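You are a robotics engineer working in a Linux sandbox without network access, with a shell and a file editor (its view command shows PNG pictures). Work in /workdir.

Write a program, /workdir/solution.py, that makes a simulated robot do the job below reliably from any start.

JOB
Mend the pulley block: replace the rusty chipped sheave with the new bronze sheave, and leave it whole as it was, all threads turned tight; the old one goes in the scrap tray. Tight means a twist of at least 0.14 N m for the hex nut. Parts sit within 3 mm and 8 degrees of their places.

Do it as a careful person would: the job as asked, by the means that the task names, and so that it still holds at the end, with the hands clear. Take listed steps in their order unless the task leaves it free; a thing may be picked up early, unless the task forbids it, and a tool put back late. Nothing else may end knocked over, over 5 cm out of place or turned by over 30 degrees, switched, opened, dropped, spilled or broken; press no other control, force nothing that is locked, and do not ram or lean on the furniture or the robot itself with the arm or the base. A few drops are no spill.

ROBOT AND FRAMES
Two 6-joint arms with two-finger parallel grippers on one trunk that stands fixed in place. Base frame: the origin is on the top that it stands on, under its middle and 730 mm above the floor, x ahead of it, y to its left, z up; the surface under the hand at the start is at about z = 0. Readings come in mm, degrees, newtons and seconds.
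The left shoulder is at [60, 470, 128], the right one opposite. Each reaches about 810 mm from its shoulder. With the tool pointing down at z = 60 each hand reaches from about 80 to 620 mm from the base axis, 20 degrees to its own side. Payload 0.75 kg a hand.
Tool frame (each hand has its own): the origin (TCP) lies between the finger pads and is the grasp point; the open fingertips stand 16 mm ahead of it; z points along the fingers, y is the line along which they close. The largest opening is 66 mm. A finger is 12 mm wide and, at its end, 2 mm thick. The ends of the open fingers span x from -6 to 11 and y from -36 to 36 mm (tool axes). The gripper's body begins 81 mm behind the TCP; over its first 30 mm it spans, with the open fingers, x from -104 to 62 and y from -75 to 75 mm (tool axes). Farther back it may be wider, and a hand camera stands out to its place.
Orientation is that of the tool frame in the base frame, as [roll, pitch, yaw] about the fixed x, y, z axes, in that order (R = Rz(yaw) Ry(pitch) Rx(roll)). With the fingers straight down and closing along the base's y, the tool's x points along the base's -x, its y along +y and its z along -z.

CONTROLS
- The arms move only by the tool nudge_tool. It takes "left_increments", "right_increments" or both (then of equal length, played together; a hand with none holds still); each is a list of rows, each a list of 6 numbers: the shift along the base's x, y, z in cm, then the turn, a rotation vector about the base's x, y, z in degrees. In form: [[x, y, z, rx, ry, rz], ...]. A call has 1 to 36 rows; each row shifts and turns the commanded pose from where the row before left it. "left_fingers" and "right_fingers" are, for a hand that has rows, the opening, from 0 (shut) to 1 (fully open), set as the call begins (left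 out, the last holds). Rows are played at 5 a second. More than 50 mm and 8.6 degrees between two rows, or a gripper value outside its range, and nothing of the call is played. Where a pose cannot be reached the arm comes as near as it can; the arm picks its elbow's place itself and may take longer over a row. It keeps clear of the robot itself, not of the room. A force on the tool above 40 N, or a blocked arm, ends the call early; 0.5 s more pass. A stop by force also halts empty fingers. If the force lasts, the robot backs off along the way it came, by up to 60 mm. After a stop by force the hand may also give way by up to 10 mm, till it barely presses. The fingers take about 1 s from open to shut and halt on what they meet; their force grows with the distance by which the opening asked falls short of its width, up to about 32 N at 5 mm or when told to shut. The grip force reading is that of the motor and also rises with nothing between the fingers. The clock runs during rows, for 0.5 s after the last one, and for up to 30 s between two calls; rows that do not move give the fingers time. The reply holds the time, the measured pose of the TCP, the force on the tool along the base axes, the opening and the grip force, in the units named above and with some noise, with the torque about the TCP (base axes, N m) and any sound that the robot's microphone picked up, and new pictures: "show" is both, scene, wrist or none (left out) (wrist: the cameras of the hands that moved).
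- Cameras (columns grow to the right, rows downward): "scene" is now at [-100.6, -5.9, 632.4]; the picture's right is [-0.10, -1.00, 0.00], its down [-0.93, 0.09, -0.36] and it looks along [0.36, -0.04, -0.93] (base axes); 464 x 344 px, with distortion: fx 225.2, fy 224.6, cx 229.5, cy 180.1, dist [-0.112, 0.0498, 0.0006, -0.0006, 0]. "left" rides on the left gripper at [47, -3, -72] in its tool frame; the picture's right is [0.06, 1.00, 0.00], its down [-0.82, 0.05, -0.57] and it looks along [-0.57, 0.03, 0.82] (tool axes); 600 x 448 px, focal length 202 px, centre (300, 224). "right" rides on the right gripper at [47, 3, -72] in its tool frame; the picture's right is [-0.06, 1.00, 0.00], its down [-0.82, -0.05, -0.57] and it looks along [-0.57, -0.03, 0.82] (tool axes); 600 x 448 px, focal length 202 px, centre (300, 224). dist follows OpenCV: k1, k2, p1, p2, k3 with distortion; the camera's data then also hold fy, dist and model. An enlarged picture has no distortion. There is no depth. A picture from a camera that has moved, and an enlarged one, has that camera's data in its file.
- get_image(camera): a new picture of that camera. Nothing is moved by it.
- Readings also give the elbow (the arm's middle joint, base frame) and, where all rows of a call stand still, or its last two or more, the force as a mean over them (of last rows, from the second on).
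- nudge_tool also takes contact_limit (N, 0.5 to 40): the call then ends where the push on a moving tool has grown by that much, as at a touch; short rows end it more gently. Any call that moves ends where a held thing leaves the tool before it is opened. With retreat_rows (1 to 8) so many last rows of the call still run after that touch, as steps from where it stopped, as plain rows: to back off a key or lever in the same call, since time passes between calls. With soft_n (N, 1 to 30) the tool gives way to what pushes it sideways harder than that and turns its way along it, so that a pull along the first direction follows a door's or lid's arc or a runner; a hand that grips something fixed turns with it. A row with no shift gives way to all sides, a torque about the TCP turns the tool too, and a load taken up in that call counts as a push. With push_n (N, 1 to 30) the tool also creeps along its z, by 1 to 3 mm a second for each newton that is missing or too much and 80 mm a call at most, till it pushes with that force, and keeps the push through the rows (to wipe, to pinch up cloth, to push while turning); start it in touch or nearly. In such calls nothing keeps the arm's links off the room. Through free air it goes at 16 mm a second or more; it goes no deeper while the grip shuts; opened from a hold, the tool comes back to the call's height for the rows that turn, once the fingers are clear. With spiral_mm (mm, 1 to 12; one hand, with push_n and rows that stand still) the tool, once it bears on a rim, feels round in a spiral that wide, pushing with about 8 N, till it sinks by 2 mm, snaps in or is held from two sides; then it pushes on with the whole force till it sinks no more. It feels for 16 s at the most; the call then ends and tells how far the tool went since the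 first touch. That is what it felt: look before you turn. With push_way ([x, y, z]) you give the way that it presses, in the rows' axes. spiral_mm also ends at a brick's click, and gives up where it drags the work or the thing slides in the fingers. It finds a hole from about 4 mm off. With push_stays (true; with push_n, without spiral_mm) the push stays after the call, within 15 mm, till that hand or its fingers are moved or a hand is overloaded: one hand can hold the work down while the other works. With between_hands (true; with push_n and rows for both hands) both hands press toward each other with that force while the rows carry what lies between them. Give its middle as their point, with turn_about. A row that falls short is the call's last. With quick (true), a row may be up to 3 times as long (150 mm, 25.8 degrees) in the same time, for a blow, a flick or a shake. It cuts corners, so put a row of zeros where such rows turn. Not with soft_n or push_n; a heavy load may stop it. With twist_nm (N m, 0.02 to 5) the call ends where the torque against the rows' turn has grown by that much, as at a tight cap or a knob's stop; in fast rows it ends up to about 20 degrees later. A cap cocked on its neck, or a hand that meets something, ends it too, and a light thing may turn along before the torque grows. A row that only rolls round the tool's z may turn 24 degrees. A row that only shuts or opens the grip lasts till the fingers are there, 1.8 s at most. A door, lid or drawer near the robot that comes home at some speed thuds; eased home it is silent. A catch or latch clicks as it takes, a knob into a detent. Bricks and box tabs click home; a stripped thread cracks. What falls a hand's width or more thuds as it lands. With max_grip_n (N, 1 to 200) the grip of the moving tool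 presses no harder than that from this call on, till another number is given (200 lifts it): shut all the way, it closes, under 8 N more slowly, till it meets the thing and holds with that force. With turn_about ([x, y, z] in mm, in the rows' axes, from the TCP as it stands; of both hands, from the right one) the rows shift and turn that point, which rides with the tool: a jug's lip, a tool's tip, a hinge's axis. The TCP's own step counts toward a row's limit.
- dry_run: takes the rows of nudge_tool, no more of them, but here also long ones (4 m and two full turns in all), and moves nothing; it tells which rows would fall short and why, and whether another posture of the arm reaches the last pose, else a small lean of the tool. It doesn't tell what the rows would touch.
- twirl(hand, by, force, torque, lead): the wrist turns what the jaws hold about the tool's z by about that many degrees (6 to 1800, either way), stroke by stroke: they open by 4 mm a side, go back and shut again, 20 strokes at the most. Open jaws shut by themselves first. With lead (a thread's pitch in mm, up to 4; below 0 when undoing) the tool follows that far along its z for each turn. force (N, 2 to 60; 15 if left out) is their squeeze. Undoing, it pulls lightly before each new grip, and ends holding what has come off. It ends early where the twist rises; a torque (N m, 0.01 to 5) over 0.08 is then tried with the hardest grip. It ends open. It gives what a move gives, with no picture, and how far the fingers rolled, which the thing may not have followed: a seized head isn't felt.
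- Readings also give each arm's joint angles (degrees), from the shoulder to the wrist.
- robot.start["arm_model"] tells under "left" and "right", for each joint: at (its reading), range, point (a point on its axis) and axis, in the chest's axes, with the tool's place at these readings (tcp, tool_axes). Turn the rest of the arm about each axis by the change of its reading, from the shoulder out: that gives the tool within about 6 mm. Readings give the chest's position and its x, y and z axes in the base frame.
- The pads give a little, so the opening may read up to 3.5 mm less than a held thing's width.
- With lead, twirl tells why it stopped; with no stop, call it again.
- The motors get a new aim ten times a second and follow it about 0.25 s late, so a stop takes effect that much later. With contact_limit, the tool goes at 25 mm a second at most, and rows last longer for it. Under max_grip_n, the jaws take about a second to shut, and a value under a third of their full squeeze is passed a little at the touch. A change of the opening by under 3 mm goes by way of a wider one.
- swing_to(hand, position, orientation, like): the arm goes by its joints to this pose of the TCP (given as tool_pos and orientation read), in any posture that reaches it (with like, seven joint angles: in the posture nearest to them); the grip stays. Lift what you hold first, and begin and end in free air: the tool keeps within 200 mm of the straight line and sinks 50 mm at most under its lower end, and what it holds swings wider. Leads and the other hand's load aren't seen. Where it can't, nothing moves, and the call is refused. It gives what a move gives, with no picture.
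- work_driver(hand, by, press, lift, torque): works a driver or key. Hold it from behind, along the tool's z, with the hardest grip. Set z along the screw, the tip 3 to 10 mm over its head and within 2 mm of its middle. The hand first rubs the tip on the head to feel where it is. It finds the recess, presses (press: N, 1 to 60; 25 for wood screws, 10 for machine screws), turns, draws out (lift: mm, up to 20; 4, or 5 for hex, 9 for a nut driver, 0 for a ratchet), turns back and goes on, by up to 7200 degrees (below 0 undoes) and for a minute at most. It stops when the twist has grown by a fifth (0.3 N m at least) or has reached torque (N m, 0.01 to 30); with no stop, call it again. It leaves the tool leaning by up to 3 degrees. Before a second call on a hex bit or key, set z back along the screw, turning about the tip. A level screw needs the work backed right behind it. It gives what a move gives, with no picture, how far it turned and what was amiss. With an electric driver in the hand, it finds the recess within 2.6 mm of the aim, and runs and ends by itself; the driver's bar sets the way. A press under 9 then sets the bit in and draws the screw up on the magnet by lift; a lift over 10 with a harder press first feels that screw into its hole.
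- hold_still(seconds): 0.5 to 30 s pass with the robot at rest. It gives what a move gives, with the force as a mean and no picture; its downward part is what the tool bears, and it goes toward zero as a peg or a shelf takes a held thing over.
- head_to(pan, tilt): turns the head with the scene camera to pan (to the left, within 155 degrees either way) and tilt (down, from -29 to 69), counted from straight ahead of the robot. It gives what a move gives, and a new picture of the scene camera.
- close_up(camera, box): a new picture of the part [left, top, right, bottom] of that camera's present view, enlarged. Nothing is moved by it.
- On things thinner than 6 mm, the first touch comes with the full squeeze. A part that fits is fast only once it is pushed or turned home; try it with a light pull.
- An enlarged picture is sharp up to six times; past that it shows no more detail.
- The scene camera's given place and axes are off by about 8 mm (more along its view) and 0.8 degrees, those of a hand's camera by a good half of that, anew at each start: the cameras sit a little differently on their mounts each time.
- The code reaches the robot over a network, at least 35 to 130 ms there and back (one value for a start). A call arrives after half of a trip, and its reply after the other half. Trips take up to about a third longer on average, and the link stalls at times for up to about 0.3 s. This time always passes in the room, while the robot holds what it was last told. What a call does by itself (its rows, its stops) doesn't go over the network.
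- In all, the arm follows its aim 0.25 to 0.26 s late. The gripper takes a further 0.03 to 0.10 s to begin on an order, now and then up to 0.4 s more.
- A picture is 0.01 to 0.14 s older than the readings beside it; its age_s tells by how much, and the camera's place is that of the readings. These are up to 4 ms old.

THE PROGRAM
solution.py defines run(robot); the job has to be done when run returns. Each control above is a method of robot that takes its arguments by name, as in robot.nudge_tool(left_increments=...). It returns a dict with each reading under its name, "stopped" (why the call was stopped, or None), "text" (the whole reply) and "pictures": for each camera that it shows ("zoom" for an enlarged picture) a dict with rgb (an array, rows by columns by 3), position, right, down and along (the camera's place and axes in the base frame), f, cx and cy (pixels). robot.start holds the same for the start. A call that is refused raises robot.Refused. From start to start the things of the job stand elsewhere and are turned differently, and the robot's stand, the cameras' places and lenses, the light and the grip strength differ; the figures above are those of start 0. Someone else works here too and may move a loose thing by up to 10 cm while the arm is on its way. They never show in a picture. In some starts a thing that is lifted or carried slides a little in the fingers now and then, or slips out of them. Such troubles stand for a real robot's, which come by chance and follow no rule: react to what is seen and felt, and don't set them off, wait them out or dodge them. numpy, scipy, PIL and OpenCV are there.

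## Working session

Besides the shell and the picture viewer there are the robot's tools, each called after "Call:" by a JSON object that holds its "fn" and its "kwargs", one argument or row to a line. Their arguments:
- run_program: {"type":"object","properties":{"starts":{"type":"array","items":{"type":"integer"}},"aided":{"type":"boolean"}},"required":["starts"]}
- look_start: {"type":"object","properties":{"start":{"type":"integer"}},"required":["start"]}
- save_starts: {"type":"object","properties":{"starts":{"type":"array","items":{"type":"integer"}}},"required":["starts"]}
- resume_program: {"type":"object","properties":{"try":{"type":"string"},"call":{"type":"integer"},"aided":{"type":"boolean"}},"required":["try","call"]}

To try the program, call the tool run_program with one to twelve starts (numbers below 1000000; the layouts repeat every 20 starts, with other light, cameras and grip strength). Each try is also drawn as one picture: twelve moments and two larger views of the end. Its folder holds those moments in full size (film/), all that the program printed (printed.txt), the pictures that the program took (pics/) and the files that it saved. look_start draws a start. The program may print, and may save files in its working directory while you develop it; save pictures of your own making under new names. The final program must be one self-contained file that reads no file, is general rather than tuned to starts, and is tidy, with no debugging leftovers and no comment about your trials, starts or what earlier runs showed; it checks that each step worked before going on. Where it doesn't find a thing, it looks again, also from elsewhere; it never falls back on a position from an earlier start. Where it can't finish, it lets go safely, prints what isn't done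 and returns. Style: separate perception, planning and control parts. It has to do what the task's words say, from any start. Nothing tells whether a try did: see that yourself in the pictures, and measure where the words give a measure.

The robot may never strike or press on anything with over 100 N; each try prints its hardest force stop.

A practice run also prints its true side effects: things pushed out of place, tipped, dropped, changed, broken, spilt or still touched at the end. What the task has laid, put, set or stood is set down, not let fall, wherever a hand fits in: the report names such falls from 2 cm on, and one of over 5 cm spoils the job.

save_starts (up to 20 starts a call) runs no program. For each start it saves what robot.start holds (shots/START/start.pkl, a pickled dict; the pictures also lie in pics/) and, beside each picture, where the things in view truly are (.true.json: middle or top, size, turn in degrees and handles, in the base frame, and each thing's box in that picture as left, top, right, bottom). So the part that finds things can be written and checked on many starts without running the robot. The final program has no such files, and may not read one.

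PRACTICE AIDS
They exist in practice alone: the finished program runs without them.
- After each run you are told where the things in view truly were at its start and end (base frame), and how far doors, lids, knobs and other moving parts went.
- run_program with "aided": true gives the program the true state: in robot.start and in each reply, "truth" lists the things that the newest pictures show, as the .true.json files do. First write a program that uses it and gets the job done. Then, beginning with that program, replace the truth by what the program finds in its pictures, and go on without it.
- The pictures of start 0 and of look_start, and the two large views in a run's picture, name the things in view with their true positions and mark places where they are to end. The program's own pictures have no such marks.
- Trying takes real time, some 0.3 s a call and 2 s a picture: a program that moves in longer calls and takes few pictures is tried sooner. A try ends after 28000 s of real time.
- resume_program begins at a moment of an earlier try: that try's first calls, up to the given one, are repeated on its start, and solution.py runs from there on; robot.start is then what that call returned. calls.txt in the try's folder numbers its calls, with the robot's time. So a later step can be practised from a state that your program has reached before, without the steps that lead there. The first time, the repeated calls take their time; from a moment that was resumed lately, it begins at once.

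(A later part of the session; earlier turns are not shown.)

View /workdir/v/m.png

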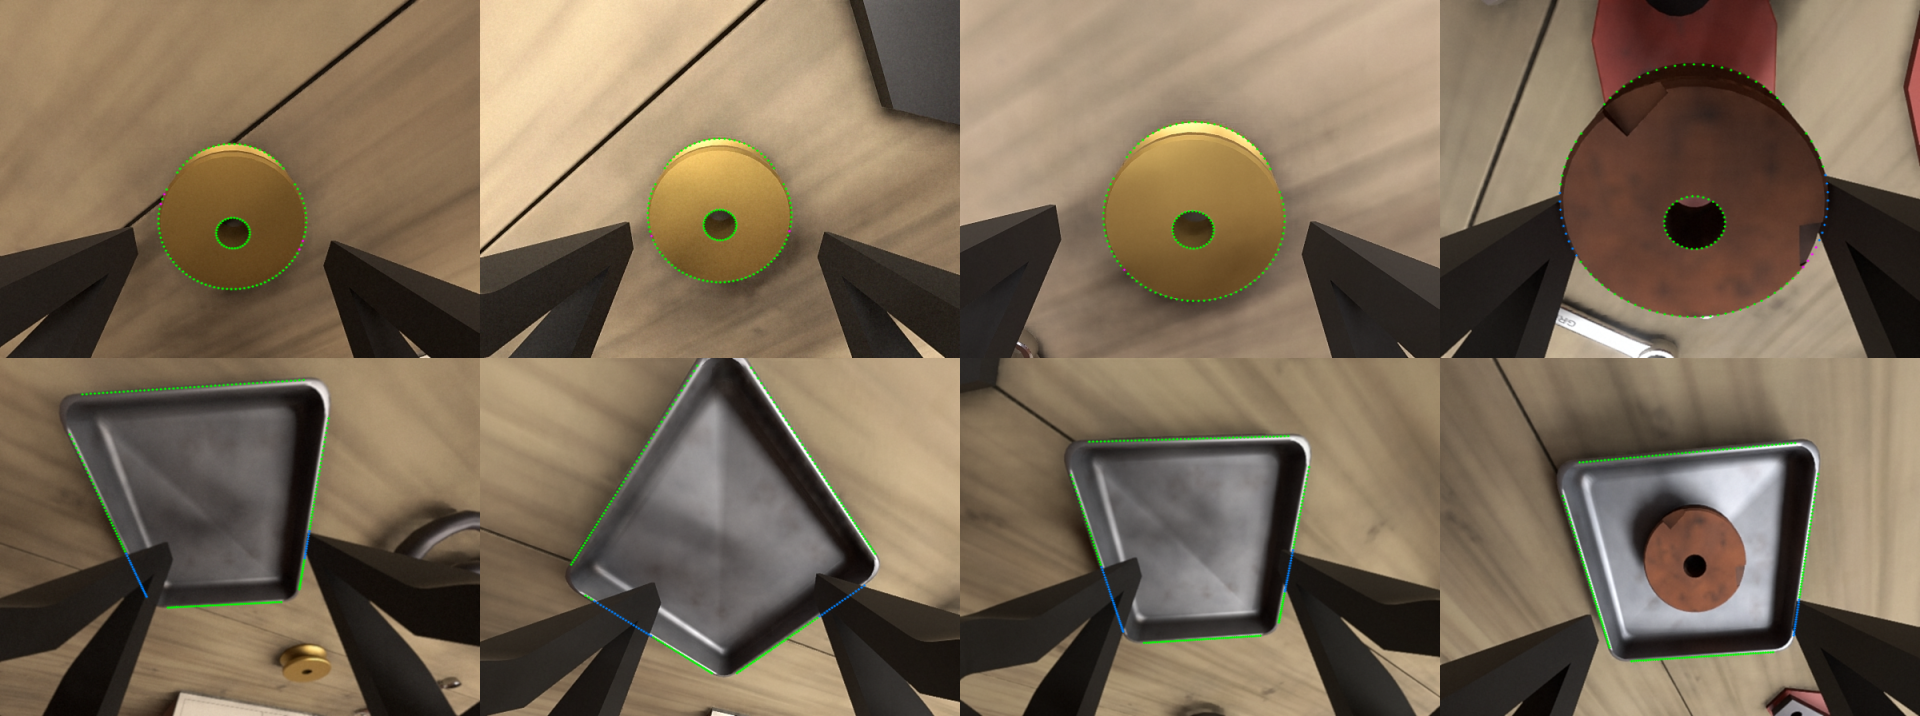

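```bash
cd /workdir; ls; wc -l src/*; cat src/10_geometry.py src/20_vision.py
```

```text
__pycache__
dev
mk.sh
mont.py
pics
runs
shots
solution.py
src
start0
tab.py
v
  134 src/10_geometry.py
  196 src/20_vision.py
  141 src/22_shapes.py
   80 src/23_things.py
  191 src/24_handcam.py
  234 src/30_arm.py
  976 total
import cv2
import numpy as np
from scipy.spatial.transform import Rotation

# ======================================================================================
# Geometry and kinematics (mm; angles in radians unless a name or docstring says degrees)
# ======================================================================================

DEG = np.pi / 180
UP = np.array([0.0, 0.0, 1.0])
JOINTS = [0, 1, 3, 4, 5, 6]  # the six real joints among the seven readings


def exp_rot(vector):
    return Rotation.from_rotvec(vector).as_matrix()


def log_rot(matrix):
    return Rotation.from_matrix(matrix).as_rotvec()


def pose(position=(0, 0, 0), rotation=np.eye(3)):
    result = np.eye(4)
    result[:3, :3] = rotation
    result[:3, 3] = position
    return result


def inverse(frame):
    return pose(-frame[:3, :3].T @ frame[:3, 3], frame[:3, :3].T)


def apply(frame, points):
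    return np.asarray(points, float) @ frame[:3, :3].T + frame[:3, 3]


def level(xy, yaw=0.0, z=0.0):
    """Pose of a thing that lies flat."""
    return pose((xy[0], xy[1], z), exp_rot(UP * yaw))


def pointing_down(xy, z, yaw):
    """Tool pose with the fingers down and the tool's x (the camera's side) heading along yaw."""
    return pose((xy[0], xy[1], z), exp_rot(UP * yaw) @ np.diag([1.0, -1.0, -1.0]))


def raised(frame, height):
    return pose(UP * height) @ frame


def heading(frame):
    return np.arctan2(frame[1, 0], frame[0, 0])


def direction(yaw):
    return np.array([np.cos(yaw), np.sin(yaw)])


def wrap(angle, period=2 * np.pi):
    return (angle + period / 2) % period - period / 2


def distance(a, b):
    return float(np.linalg.norm(np.asarray(a)[:2] - np.asarray(b)[:2]))


def difference(target, frame):
    """Shift and rotation vector, in base axes, that take frame to target."""
    return np.r_[target[:3, 3] - frame[:3, 3], log_rot(target[:3, :3] @ frame[:3, :3].T)]


def displaced(frame, step):
    return pose(frame[:3, 3] + step[:3], exp_rot(step[3:]) @ frame[:3, :3])


def box_around(frame, half_x, half_y, top):
    return apply(frame, [(x, y, z) for x in (-half_x, half_x) for y in (-half_y, half_y) for z in (0, top)])


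def polygon(radius, count):
    return radius * direction(np.arange(count) * 2 * np.pi / count).T


def rectangle(half_x, half_y):
    return np.array([(1, -1), (1, 1), (-1, 1), (-1, -1)]) * (half_x, half_y)


def tilt(frame):
    return np.arccos(min(1.0, abs(frame[2, 2])))


class Chain:
    """Forward and inverse kinematics of one arm."""

    def __init__(self, start, side):
        model = start["arm_model"][side]
        chest = np.array(start["chest position"])
        self.rest = np.array(model["at"])[JOINTS] * DEG
        self.limits = np.array(model["range"])[JOINTS] * DEG
        self.points = np.array(model["point"])[JOINTS] + chest
        axes = np.array(model["axis"])[JOINTS]
        self.axes = axes / np.linalg.norm(axes, axis=1)[:, None]
        self.tool = pose(np.array(model["tcp"]) + chest, exp_rot(log_rot(np.array(model["tool_axes"]).T)))
        self.shoulder = self.points[1]
        self.hand_length = np.linalg.norm(self.tool[:3, 3] - self.points[4])
        self.length = np.linalg.norm(self.points[2] - self.shoulder) + np.linalg.norm(self.points[4] - self.points[2])

    def forward(self, angles):
        """Tool pose and Jacobian."""
        frame, axes, points = np.eye(4), [], []
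        for axis, point, turn in zip(self.axes, self.points, exp_rot(self.axes * (angles - self.rest)[:, None])):
            axes.append(frame[:3, :3] @ axis)
            points.append(apply(frame, point))
            frame = frame @ pose(point - turn @ point, turn)
        frame = frame @ self.tool
        return frame, np.vstack([np.cross(axes, frame[:3, 3] - points).T, np.transpose(axes)])

    def solve(self, target, seed):
        """Joint angles near seed that reach target, or None."""
        angles = np.array(seed, float)
        for _ in range(60):
            frame, jacobian = self.forward(angles)
            step = np.linalg.lstsq(jacobian, difference(target, frame), rcond=None)[0]
            size = np.abs(step).max()
            if size < 1e-6:
                return angles
            angles += step * min(1.0, 0.3 / size)
        return None

    def spare_reach(self, target):
        """How much farther the wrist could go from the shoulder with the tool at target."""
        wrist = target[:3, 3] - target[:3, 2] * self.hand_length
        return self.length - np.linalg.norm(wrist - self.shoulder)


# ======================================================================================
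# Perception: pictures, outlines of the parts, and fitting the one to the other
# ======================================================================================

# How an edge shows: by colour weights whose sum is higher inside it, or by any change of colour.
RED, GREY, DARK, ANY = np.float32([(1, -1.15, 0), (-1, 0, 1.4), (-0.33, -0.34, -0.33), (0, 0, 0)])


class View:
    """One picture with its camera's data."""

    def __init__(self, picture):
        self.rgb = picture["rgb"].astype(np.float32)
        self.size = np.array(self.rgb.shape[1::-1])
        self.focal = np.array([picture["f"], picture.get("fy", picture["f"])], float)
        self.centre = np.array([picture["cx"], picture["cy"]]) - 0.5
        self.dist = picture.get("dist")
        axes = np.array([picture["right"], picture["down"], picture["along"]]).T
        self.camera = pose(picture["position"], exp_rot(log_rot(axes)))
        self.hidden = np.zeros(self.rgb.shape[:2], np.uint8)
        self._blurred = {}

    def pixels(self, points):
        """Pixels of points given in the camera's frame."""
        flat = points[..., :2] / np.maximum(points[..., 2:], 1.0)
        if self.dist is not None:
            r2 = (flat ** 2).sum(-1, keepdims=True)
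            flat = flat * (1 + self.dist[0] * r2 + self.dist[1] * r2 ** 2)
        return flat * self.focal + self.centre

    def project(self, points):
        """Pixels of points given in the base frame."""
        return self.pixels(apply(inverse(self.camera), points))

    def sample(self, pixels, blur=1.0):
        blur = round(blur, 1)
        if blur not in self._blurred:
            self._blurred[blur] = cv2.GaussianBlur(self.rgb, (0, 0), blur)
        return cv2.remap(self._blurred[blur], pixels.astype(np.float32), None, cv2.INTER_LINEAR,
                         borderMode=cv2.BORDER_REPLICATE)

    def hide(self, polygon, margin=3):
        """Marks a part of the picture as covered by something nearer."""
        corners = np.clip(polygon, -20000, 20000).astype(np.int32).reshape(1, -1, 2)
        cv2.fillPoly(self.hidden, corners, 1)
        cv2.polylines(self.hidden, corners, True, 1, 2 * margin)

    def shows(self, pixels):
        index = np.clip(np.round(pixels), 0, self.size - 1).astype(int)
        inside = ((pixels > 3) & (pixels < self.size - 4)).all(-1)
        return inside & (self.hidden[index[..., 1], index[..., 0]] == 0)


class Outline:
    """Points along a part's edges, in the part's frame.

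    Edges run anticlockwise about their face; slack is how far (mm) an edge may lie off.
    """

    def __init__(self):
        self.points, self.tangents = np.zeros((0, 3)), np.zeros((0, 3))
        self.looks, self.slack = np.zeros((0, 3), np.float32), np.zeros(0)

    def add(self, points, tangents, look, slack=0.05, keep=None):
        if keep is not None:
            chosen = keep(points)
            points, tangents = points[chosen], tangents[chosen]
        self.points = np.vstack([self.points, points])
        self.tangents = np.vstack([self.tangents, tangents])
        self.looks = np.vstack([self.looks, np.tile(look, (len(points), 1))])
        self.slack = np.append(self.slack, [slack] * len(points))

    def line(self, a, b, look, step=2.0, trim=1.5, **options):
        a, b = np.array(a, float), np.array(b, float)
        length = np.linalg.norm(b - a)
        along = np.linspace(trim, length - trim, max(2, int(length / step)))[:, None]
        self.add(a + along * (b - a) / length, np.tile((b - a) / length, (len(along), 1)), look, **options)

    def circle(self, centre, radius, look, count=24, **options):
        angle = np.arange(count) * 2 * np.pi / count
        cos, sin, zero = np.cos(angle), np.sin(angle), np.zeros(count)
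        self.add(np.array(centre) + radius * np.c_[cos, sin, zero], np.c_[-sin, cos, zero], look, **options)

    def in_view(self, view, relative):
        """Pixels, outward unit normals and pixels per mm, for the part at `relative` in the camera's frame."""
        points = apply(relative, self.points)
        pixels = view.pixels(points)
        along = view.pixels(apply(relative, self.points + 0.1 * self.tangents)) - pixels
        along /= np.linalg.norm(along, axis=1)[:, None] + 1e-9
        return pixels, np.c_[-along[:, 1], along[:, 0]], view.focal[0] / np.maximum(points[:, 2], 1.0)

    def contrast(self, view, pixels, across, blur):
        """How strongly each edge shows at pixels (candidates x points x 2), over +- across."""
        change = view.sample(pixels - across, blur) - view.sample(pixels + across, blur)
        return np.where(self.looks.any(1), np.einsum("cpk,pk->cp", change, self.looks),
                        np.sqrt(np.einsum("cpk,cpk->cp", change, change) / 3))


def best_placement(view, outline, relative, offsets, tolerance, full=25.0):
    """Of the part's poses relative @ offsets, the one whose edges best meet the picture's."""
    _, normals, scale = outline.in_view(view, relative)
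    reach = max(1.0, tolerance * np.median(scale))
    scores = []
    for batch in np.array_split(relative @ offsets, len(offsets) // 2000 + 1):
        pixels = view.pixels(outline.points @ batch[:, :3, :3].transpose(0, 2, 1) + batch[:, None, :3, 3])
        steps = outline.contrast(view, pixels, normals * reach, max(1.0, reach / 2))
        scores.append((np.tanh(steps / full) * view.shows(pixels)).mean(1))
    return offsets[np.argmax(np.concatenate(scores))]


def offset_grid(span, step, yaws=(0.0,), heights=(0.0,)):
    shifts = np.arange(-round(span / step), round(span / step) + 1) * step
    x, y, z, yaw = (axis.ravel() for axis in np.meshgrid(shifts, shifts, heights, yaws))
    offsets = np.tile(np.eye(4), (len(x), 1, 1))
    offsets[:, :3, :3] = exp_rot(UP * yaw[:, None])
    offsets[:, :3, 3] = np.c_[x, y, z]
    return offsets


def coarse_search(view, shape, relative, doubt, yaw_doubt, height_doubt=0.0, finest=0.8):
    """The offset, in a part's own frame, that best lays its outline on the picture; searched from coarse to fine."""
    found = np.eye(4)
    while True:
        outline = shape(inverse(relative @ found)[:3, 3])
        step = max(finest, doubt / 7)
        yaw_step = min(8 * DEG, 1.5 * step / np.linalg.norm(outline.points[:, :2], axis=1).max())
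        yaws = np.arange(-round(yaw_doubt / yaw_step), round(yaw_doubt / yaw_step) + 1) * yaw_step
        heights = np.arange(-int(height_doubt / step / 3), int(height_doubt / step / 3) + 1) * step * 3
        found = found @ best_placement(view, outline, relative @ found, offset_grid(doubt, step, yaws, heights), step)
        if step <= finest:
            return found
        doubt, yaw_doubt, height_doubt = 2 * step, min(yaw_doubt, 1.5 * yaw_step), min(height_doubt, 4 * step)


def edge_candidates(view, outline, pixels, normals, span):
    """For each outline point, the offsets (pixels) along its normal of up to three clear edges."""
    offsets = np.arange(-span - 1, span + 1.01, 0.5)
    steps = outline.contrast(view, pixels + offsets[:, None, None] * normals, normals * 0.5, 1.0).T
    before, here, after = steps[:, :-2], steps[:, 1:-1], steps[:, 2:]
    strength = np.where((here >= before) & (here > after) & (here > 2.5), here, 0.0)
    place = offsets[1:-1] + 0.25 * (before - after) / np.minimum(before - 2 * here + after, -1e-6)
    order = np.argsort(-strength, axis=1)[:, :3]
    strength, place = np.take_along_axis(strength, order, 1), np.take_along_axis(place, order, 1)
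    return np.where(strength > 0.35 * strength[:, :1], place, 1e3)


class Fit:
    """Robust fit of some parameters, with a Gaussian prior about zero, to the edges in a picture.

    place(parameters) gives the part's pose in the camera's frame, and shape(eye) its outline as
    seen from a point in its own frame. spans are the search widths (mm) of the successive rounds.
    """

    POINTS_PER_MEASUREMENT = 8.0  # neighbouring edge points share their errors

    def __init__(self, view, shape, place, prior, start, spans):
        self.values = np.array(start, float)
        weight_of_prior = np.linalg.inv(prior)
        nudges = np.diag(np.sqrt(np.diag(prior)) * 1e-3)
        for span in spans:
            relative = place(self.values)
            outline = shape(inverse(relative)[:3, 3])
            pixels, normals, scale = outline.in_view(view, relative)
            shown = view.shows(pixels)
            width = max(2.0, span * np.median(scale))
            candidates = edge_candidates(view, outline, pixels, normals, width)
            slopes = np.transpose([((view.pixels(apply(place(self.values + nudge), outline.points)) - pixels)
                                    * normals).sum(1) / nudge.max() for nudge in nudges])
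            noise = np.hypot(0.3, outline.slack * scale)
            change = np.zeros(len(start))
            for softness in (0.6, 0.4, 0.25, 0.2):
                misses = candidates - (slopes @ change)[:, None]
                miss = np.take_along_axis(misses, np.abs(misses).argmin(1)[:, None], 1)[:, 0]
                trust = shown / (1 + (miss / np.maximum(softness * width, 2 * noise)) ** 2) ** 2
                weights = trust / noise ** 2 / self.POINTS_PER_MEASUREMENT
                information = slopes.T @ (slopes * weights[:, None]) + weight_of_prior
                change += np.linalg.solve(information, slopes.T @ (weights * miss)
                                          - weight_of_prior @ (self.values + change))
            self.values += change
        self.covariance = np.linalg.inv(information)
        self.outline, self.relative = outline, place(self.values)
        self.met = shown & (np.abs(miss) < 3 * noise)
        self.matches = int(self.met.sum())
        self.share = self.matches / max(1, shown.sum())
        self.good = self.matches >= 30 and self.share >= 0.55



def fit_level(view, shape, guess, doubt, yaw_doubt, height_doubt):
    """Pose of a part that lies level near guess, with the camera where the view has it; and the fit."""
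    relative = inverse(view.camera) @ guess
    found = coarse_search(view, shape, relative, doubt, yaw_doubt, min(doubt, height_doubt))
    fit = Fit(view, shape, lambda values: relative @ level(values[:2], values[3], values[2]),
              np.diag([doubt, doubt, height_doubt, 1.0]) ** 2, np.r_[found[:3, 3], heading(found)], (1.5, 1.0, 0.6, 0.4))
    return view.camera @ fit.relative, fit
```

```bash
cd /workdir; cat src/22_shapes.py src/23_things.py src/24_handcam.py
```

```text
# ---- The parts' outlines as seen from an eye. Each part has its origin in the middle of its underside. ----

CHEEK_CORNERS = np.array([(66, -13), (66, 13), (30, 29), (-30, 29), (-66, 13), (-66, -13), (-30, -29), (30, -29)])
STRAP_CORNERS = rectangle(61.75, 11.9)
TRAY_CORNERS = rectangle(54.5, 59.5)
NUT_CORNERS = polygon(13.1 / np.sqrt(3), 6)
SHEAVE_SEAT, SHEAVE_HEIGHT, SHEAVE_RADIUS = 7.0, 20.0, 28.0
CHEEK_SEAT, CHEEK_HEIGHT = 28.5, 12.0
NUT_SEAT, NUT_HEIGHT = 40.5, 6.5
STUD_X, STUD_TOP, PIN_TOP = 46.0, 50.8, 39.9
TRAY_FLOOR, TRAY_RIM = 4.0, 24.0
FINGERTIP = 16.0


def sides(corners, eye):
    """Each side of a convex polygon, and how far the eye stands out beyond it."""
    for a, b in zip(corners, np.roll(corners, -1, axis=0)):
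        outward = np.array([b[1] - a[1], a[0] - b[0]]) / np.linalg.norm(b - a)
        yield a, b, (eye[:2] - a) @ outward


def seen_past(eye, posts):
    """A test for points that no round upright post (x, radius, bottom, top) hides from the eye."""
    def seen(points):
        clear = np.ones(len(points), bool)
        for x, radius, bottom, top in posts:
            for z in np.linspace(bottom, top, 7):
                ray = points + (eye - points) * ((z - points[:, 2]) / (eye[2] - points[:, 2]))[:, None]
                clear &= (z < points[:, 2] + 1.5) | (np.hypot(ray[:, 0] - x, ray[:, 1]) > radius + 1)
        return clear
    return seen


def add_cheek(outline, eye, seat, foot):
    """The cheek's edges; on the eye's side, the red ends at the height foot."""
    for a, b, beyond in sides(CHEEK_CORNERS, eye):
        if beyond >= 0:
            outline.line((*a, foot), (*b, foot), RED, slack=0.1 + foot * beyond / eye[2])
        elif a[0] != b[0] or -beyond < 0.35 * (eye[2] - seat):
            outline.line((*a, seat + 4.1), (*b, seat + 4.1), RED)
    for a, b, beyond in sides(STRAP_CORNERS, eye):
        against_red = a[0] != b[0] or -beyond < 0.35 * (eye[2] - seat)
        outline.line((*a, seat + 11.5), (*b, seat + 11.5), -RED if against_red else ANY,
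                     slack=0.05 if beyond < 0 else 0.3)


def add_tips(outline):
    outline.circle((0, 0, PIN_TOP), 4.93, ANY)
    for end in (-1, 1):
        outline.circle((end * STUD_X, 0, STUD_TOP), 3.15, ANY, count=12, slack=0.1)


def closed_block_outline(eye):
    outline = Outline()
    add_cheek(outline, eye, CHEEK_SEAT, 2.5)
    add_tips(outline)
    return outline


def open_block_outline(eye, with_sheave=False):
    outline = Outline()
    posts = [(0, 6, SHEAVE_SEAT, PIN_TOP)] + [(0, SHEAVE_RADIUS, SHEAVE_SEAT, 26)] * with_sheave
    for end in (-1, 1):
        posts += [(end * STUD_X, 11, SHEAVE_SEAT, CHEEK_SEAT), (end * STUD_X, 4, CHEEK_SEAT, STUD_TOP)]
        posts += [(end * x, 8, 12, 22) for x in (60, 72)]  # the hook's shank, at either end
    seen = seen_past(eye, posts)
    for a, b, beyond in sides(CHEEK_CORNERS, eye):
        z, slack = (6.2, 0.05) if beyond < 0 else (2.5, 0.1 + 2.5 * beyond / eye[2])
        outline.line((*a, z), (*b, z), RED, slack=slack, keep=seen)
    for end in (-1, 1):
        outline.circle((end * STUD_X, 0, CHEEK_SEAT - 0.2), 11, ANY, count=30, keep=seen)
    if with_sheave:
        outline.circle((0, 0, SHEAVE_SEAT + 18.8), SHEAVE_RADIUS, ANY, count=60, slack=0.25, keep=seen)
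    add_tips(outline)
    return outline


def block_with_sheave_outline(eye):
    return open_block_outline(eye, with_sheave=True)


def cheek_outline(eye):
    outline = Outline()
    add_cheek(outline, eye, 0.0, 1.0)
    for x, radius in (-STUD_X, 4.8), (0, 6.85), (STUD_X, 4.8):
        outline.circle((x, 0, CHEEK_HEIGHT), radius, ANY)
    return outline


def sheave_outline(eye):
    outline = Outline()

    def facing(points):
        return points[:, :2] @ eye[:2] > SHEAVE_RADIUS ** 2

    outline.circle((0, 0, 18.8), SHEAVE_RADIUS, ANY, count=90, keep=lambda points: ~facing(points))
    outline.circle((0, 0, 1.2), SHEAVE_RADIUS, ANY, count=90, keep=facing, slack=0.2)
    outline.circle((0, 0, SHEAVE_HEIGHT), 6.35, ANY, count=36)
    return outline


def nut_outline(eye):
    outline = Outline()
    for a, b, beyond in sides(NUT_CORNERS, eye):
        outline.line((*a, NUT_HEIGHT), (*b, NUT_HEIGHT), ANY, step=0.7, trim=0.8)
        if beyond > 0.1 * eye[2]:
            outline.line((*a, 0), (*b, 0), ANY, step=1.4, trim=0.8, slack=0.15)
    return outline


def loose_nut_outline(eye):
    outline = nut_outline(eye)
    outline.circle((0, 0, NUT_HEIGHT), 4.3, ANY, count=30)
    return outline


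def tray_outline(eye):
    outline = Outline()
    for a, b, beyond in sides(TRAY_CORNERS, eye):
        z, slack = (TRAY_RIM, 0.5) if beyond < 0 else (4.0, 1.0)
        outline.line((*a, z), (*b, z), GREY, trim=12, slack=slack)
    return outline


def finger_corners(opening, side, outer=26.0, inner=40.0):
    """A finger's silhouette in the tool's frame: down its outer edge, across its tip, up its inner edge."""
    y = opening / 2 - 0.13
    back, near, far = np.array([(8.3, y + 2.0, FINGERTIP), (8.3, y, FINGERTIP), (-1.5, y, FINGERTIP)])
    corners = [back + outer * np.array([0.204, 0.433, -1]), back, near, far, far + inner * np.array([-0.36, 0.101, -1])]
    return np.array(corners) * (1, side, 1)


def fingers_outline(opening):
    outline = Outline()
    for side in (1, -1):
        corners = finger_corners(opening, side)
        for first in (0, 2, 3):
            outline.line(*corners[first:first + 2][::side], DARK, step=0.7 if first == 2 else 1.2, slack=0.0)
    return outline


# ---- The things of the job, and what is known of them ----

class Thing:
    """Something on the table. Its pose is None until it has been seen."""

    name, colour, outline = "", "", None
    corners, height = None, 0.0
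    period = np.pi  # the least turn after which it looks the same
    pose = None

    def hull(self, frame):
        return apply(frame, [(*corner, z) for corner in self.corners for z in (0, self.height)])

    def surroundings(self, frame, margin):
        return box_around(frame, *(self.corners.max(0) + margin), self.height)


class Tray(Thing):
    name, colour, outline = "scrap tray", "grey", staticmethod(tray_outline)
    corners, height = TRAY_CORNERS, 26.0


class Part(Thing):
    """A thing that is taken off the block or put on it. While it is mounted, the block's pose gives its own."""

    width = opening = 0.0  # of the fingers: on it, and to go round it
    grip_height = grip_ahead = 0.0  # of the fingertips above its underside; of its middle along the tool's x
    weight = 0.0  # N
    entry = 0.0  # height of the tips of the posts that it goes over
    holes = [(0.0, 0.0, 0.0)]

    def __init__(self, name, seat, mounted):
        self.name, self.seat, self.mounted = name, seat, mounted


class Sheave(Part):
    outline, corners, height, period = staticmethod(sheave_outline), polygon(28.5, 16), SHEAVE_HEIGHT, 0.0
    width, opening, grip_height, grip_ahead, weight, entry = 55.2, 66.0, 2.5, 2.5, 3.2, PIN_TOP

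    def __init__(self, name, colour, mounted):
        super().__init__(name, pose(UP * SHEAVE_SEAT), mounted)
        self.colour = colour


class Cheek(Part):
    colour, outline, corners, height = "red", staticmethod(cheek_outline), CHEEK_CORNERS, CHEEK_HEIGHT
    width, opening, grip_height, grip_ahead, weight, entry = 23.7, 40.0, 6.8, 3.0, 3.7, STUD_TOP
    holes = [(-STUD_X, 0.0, 0.0), (STUD_X, 0.0, 0.0)]

    def __init__(self):
        super().__init__("upper cheek", pose(UP * CHEEK_SEAT), True)


class Nut(Part):
    colour, outline, corners, height, period = "any", staticmethod(loose_nut_outline), NUT_CORNERS, NUT_HEIGHT, 60 * DEG
    width, opening, grip_height, entry = 12.0, 32.0, 1.3, STUD_TOP

    def __init__(self, name, end):
        super().__init__(name, pose((end * STUD_X, 0, NUT_SEAT)), True)
        self.lift = 0.0  # how far up its thread it stands


class Block(Thing):
    """The lower cheek with its hook, studs and pin."""

    name, colour, corners, height = "pulley block", "red", CHEEK_CORNERS, STUD_TOP

    def __init__(self, cheek, sheaves):
        self.cheek, self.sheaves = cheek, sheaves

    @property
    def outline(self):
        if self.cheek.mounted:
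            return closed_block_outline
        return block_with_sheave_outline if any(sheave.mounted for sheave in self.sheaves) else open_block_outline

    def place_of(self, part):
        return self.pose @ part.seat if part.mounted else part.pose


# ---- Searching the whole table ----

class TableMap:
    """A picture laid onto the table, with each cell's colour judged against the wood's."""

    CELL = 2.0
    CORNER = np.array([-40.0, -480.0])
    CELLS = np.stack(np.meshgrid(np.arange(340), np.arange(500), indexing="ij"), -1) * CELL + CORNER

    def __init__(self, view, height):
        points = apply(inverse(view.camera), np.dstack([self.CELLS, np.full(self.CELLS.shape[:2], height)]))
        pixels = view.pixels(points)
        self.seen = view.shows(pixels) & (points[..., 2] > 10)
        shades = np.log(view.sample(pixels, 0.6) + 8)
        within_reach = self.seen & (np.abs(self.CELLS - (250, 0)) < (200, 330)).all(-1)
        wood = np.median(shades[within_reach if within_reach.any() else self.seen], axis=0)
        red, green, blue = np.moveaxis(shades - wood, -1, 0)
        light = green - cv2.blur(np.clip(green, -0.3, 0.3), (41, 41))
        odd = (np.hypot(red - green, green - blue) > 0.14) | (np.abs(light) > 0.35)
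        self.colours = {"red": (red - green > 0.25) & (green - blue < 0.1), "grey": red - blue < -0.17,
                        "rust": (red - green > 0.22) & (green - blue > 0.05),
                        "bronze": (green - blue > 0.22) & (red - green < 0.25), "any": odd}
        self.bare = self.seen & ~odd
        taken = self.opened(~self.bare, 6)
        paper = self.opened(self.colours["grey"] & (green > 0.1), 16)
        self.room = np.minimum(self.distances(taken), self.distances(paper) - 50)

    def opened(self, mask, width):
        return cv2.morphologyEx(mask.astype(np.uint8), cv2.MORPH_OPEN, np.ones((int(width / self.CELL),) * 2))

    def distances(self, mask):
        return cv2.distanceTransform(1 - mask, cv2.DIST_L2, 5) * self.CELL

    def share_of(self, mask, inner, outer):
        """For each cell, the share of the ring about it that is in mask."""
        offsets = np.arange(-int(outer / self.CELL), int(outer / self.CELL) + 1) * self.CELL
        radii = np.hypot(offsets, offsets[:, None])
        ring = ((radii >= inner) & (radii <= outer)).astype(np.float32)
        return cv2.filter2D((mask & self.seen).astype(np.float32), -1, ring / ring.sum())

    def patches(self, thing, count):
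        """The middles of the patches most like the thing in colour and size, with wood about them."""
        radius = np.linalg.norm(thing.corners, axis=1).mean() * 0.9
        score = self.share_of(self.colours[thing.colour], 0, radius) * self.share_of(self.bare, radius + 4, radius + 40)
        score = cv2.GaussianBlur(score, (0, 0), 1 + radius / 20)
        for _ in range(count):
            middle = self.CELLS[np.unravel_index(score.argmax(), score.shape)]
            if score.max() < 0.12:
                return
            yield middle
            score[np.linalg.norm(self.CELLS - middle, axis=-1) < radius + 8] = 0

    def room_at(self, points):
        """How far each point is from anything that lies on the table."""
        cells = np.round((np.asarray(points)[..., :2] - self.CORNER) / self.CELL).astype(int)
        cells = np.clip(cells, 0, np.array(self.room.shape) - 1)
        return self.room[cells[..., 0], cells[..., 1]]


class Camera:
    """The scene camera; and what all cameras can do."""

    RANGE_DOUBT = 2.0  # how far along its view a thing may seem off its true height

    def __init__(self, link, name):
        self.link, self.name = link, name
        self.whole = View(link.start["pictures"][name])

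    @property
    def pose(self):
        return self.whole.camera

    def prepared(self, view):
        return view

    def picture(self):
        self.whole = View(self.link.call("get_image", camera=self.name)["pictures"][self.name])
        return self.prepared(self.whole)

    def enlarge(self, points):
        """An enlarged picture that holds these points of the base frame."""
        pixels = self.whole.pixels(apply(inverse(self.pose), points))
        middle = (pixels.min(0) + pixels.max(0)) / 2
        low = np.clip(np.minimum(pixels.min(0) - 6, middle - 30), 0, self.whole.size - 60)
        high = np.clip(pixels.max(0) + 6, low + 60, self.whole.size)
        return View(self.link.call("close_up", camera=self.name, box=[int(v) for v in (*low, *high)])["pictures"]["zoom"])

    def look_at(self, points):
        return self.prepared(self.enlarge(points))

    def search(self, view, thing, taken):
        """The thing's pose wherever the view shows it, but not at the places taken; or None."""
        size = np.linalg.norm(thing.corners, axis=1).max()
        for middle in TableMap(view, thing.height / 2).patches(thing, 6):
            if any(distance(middle, place) < 25 for place in taken):
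                continue
            guess = level(middle, 0.0 if thing.pose is None else heading(thing.pose))
            close = self.look_at(box_around(guess, size + 15, size + 15, thing.height))
            found, fit = fit_level(close, thing.outline, guess, 6 + size / 4, thing.period / 2, self.RANGE_DOUBT)
            if fit.good:
                return level(found[:3, 3], heading(found))
        return None


# ---- Looking closely ----

class HandCamera(Camera):
    """Finds parts relative to one hand, and learns from them how far the arm's readings are off."""

    RANGE_DOUBT = 10.0
    ERROR_PRIOR = np.r_[np.array([1.5, 2.0, 3.0, 3.0, 3.0, 3.0]) * DEG, [3.0] * 3]
    ERROR_PLAY = np.r_[np.array([0.03, 0.03, 0.05, 0.1, 0.1, 0.1]) * DEG, [0.2] * 3]

    def __init__(self, link, arm):
        super().__init__(link, arm.side)
        self.arm = arm
        self.stated_mount = inverse(arm.tool) @ self.whole.camera
        self.mount = self.stated_mount
        self.covariance = np.diag(self.ERROR_PRIOR ** 2)
        self.last_angles, self.last_load = arm.angles, 0.0
        self.calibrated = False
        self.fit_mount(self.whole, offset_grid(9, 0.75, heights=np.arange(-14, 14.1, 2)))

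    @property
    def pose(self):
        return self.arm.tool @ self.mount

    def prepared(self, view):
        """Gives the view its true place, and hides the fingers in it."""
        view.camera = self.pose
        for side in (1, -1):
            edge = view.pixels(apply(inverse(self.mount), finger_corners(self.arm.opening, side, 30.0, 75.0)))
            far = 10 * view.focal[0]
            view.hide(np.vstack([edge, edge[-1] + (0, far), edge[0] + (side * far, -0.08 * far)]))
        return view

    def fit_mount(self, view, offsets):
        """Finds where the camera truly sits on the hand, from the outline of the fingers."""
        outline = fingers_outline(self.arm.opening)
        stated = inverse(self.stated_mount)
        offset = best_placement(view, outline, inverse(self.mount), offsets, 1.2)
        start = difference(inverse(self.mount) @ offset, stated)
        fit = Fit(view, lambda eye: outline, lambda values: displaced(stated, values),
                  np.diag(np.r_[3, 3, 5, [0.3 * DEG] * 3] ** 2), start, (2.5, 1.5, 1.0, 0.5, 0.5))
        if fit.share > 0.7:
            self.mount = inverse(fit.relative)
        return fit.share > 0.7

    def calibrate(self):
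        """Refines the mount by an enlarged picture of the open fingers."""
        view = self.enlarge(apply(self.arm.tool, fingers_outline(self.arm.opening).points))
        self.calibrated = (self.fit_mount(view, offset_grid(2, 0.5, heights=np.arange(-3, 3.1)))
                           or self.fit_mount(view, offset_grid(9, 0.75, heights=np.arange(-14, 14.1, 2))))

    def locate(self, view, shape, guess, doubt, yaw_doubt):
        """Pose of a part that lies level near guess, or None. Also corrects the arm's errors."""
        arm, angles = self.arm, self.arm.angles
        moved = np.abs(angles - self.last_angles)[:5].max() / (8 * DEG) + abs(arm.load - self.last_load)
        covariance = self.covariance + np.diag((self.ERROR_PLAY * (1 + min(4.0, moved))) ** 2)
        jacobian = np.c_[arm.chain.forward(angles)[1], np.eye(6, 3)][:3]
        spread = jacobian @ covariance @ jacobian.T
        found = coarse_search(view, shape, inverse(self.pose) @ guess, doubt, yaw_doubt, 2 * np.sqrt(spread[2, 2]))
        start = guess @ level(found[:2, 3], heading(found))
        sink = -found[2, 3] * covariance @ jacobian.T @ np.linalg.inv(spread)[2]

        def part(values):
            return start @ level(values[9:11], values[11])

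        def place(values):
            return inverse(arm.tool_at(angles, arm.errors + values[:9]) @ self.mount) @ part(values)

        prior = np.diag(np.r_[np.zeros(9), 30.0, 30.0, 20 * DEG] ** 2)
        prior[:9, :9] = covariance
        spans = (4.0, 3.0, 2.0) * bool(spread[2, 2] > 9) + (1.5, 1.0, 0.6, 0.6)
        fit = Fit(view, shape, place, prior, np.r_[sink, 0, 0, 0], spans)
        if not fit.good:
            return None
        arm.errors = arm.errors + fit.values[:9]
        self.covariance, self.last_angles, self.last_load = fit.covariance[:9, :9], angles, arm.load
        return part(fit.values)

    def in_hand(self, part, guess):
        """Pose, in the tool's frame, of a part that is held about as guess has it; or None."""
        view = self.look_at(part.surroundings(self.arm.tool @ guess, 6))
        found = coarse_search(view, part.outline, inverse(self.mount) @ guess, 4.0, 0.0, finest=0.6)
        fit = Fit(view, part.outline, lambda values: inverse(self.mount) @ displaced(guess, values),
                  np.diag([3.0, 1.0, 1.5, 2 * DEG, 4 * DEG, 3 * DEG]) ** 2, difference(guess @ found, guess),
                  (2.0, 1.2, 0.8, 0.5, 0.4))
        return displaced(guess, fit.values) if fit.good else None
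```

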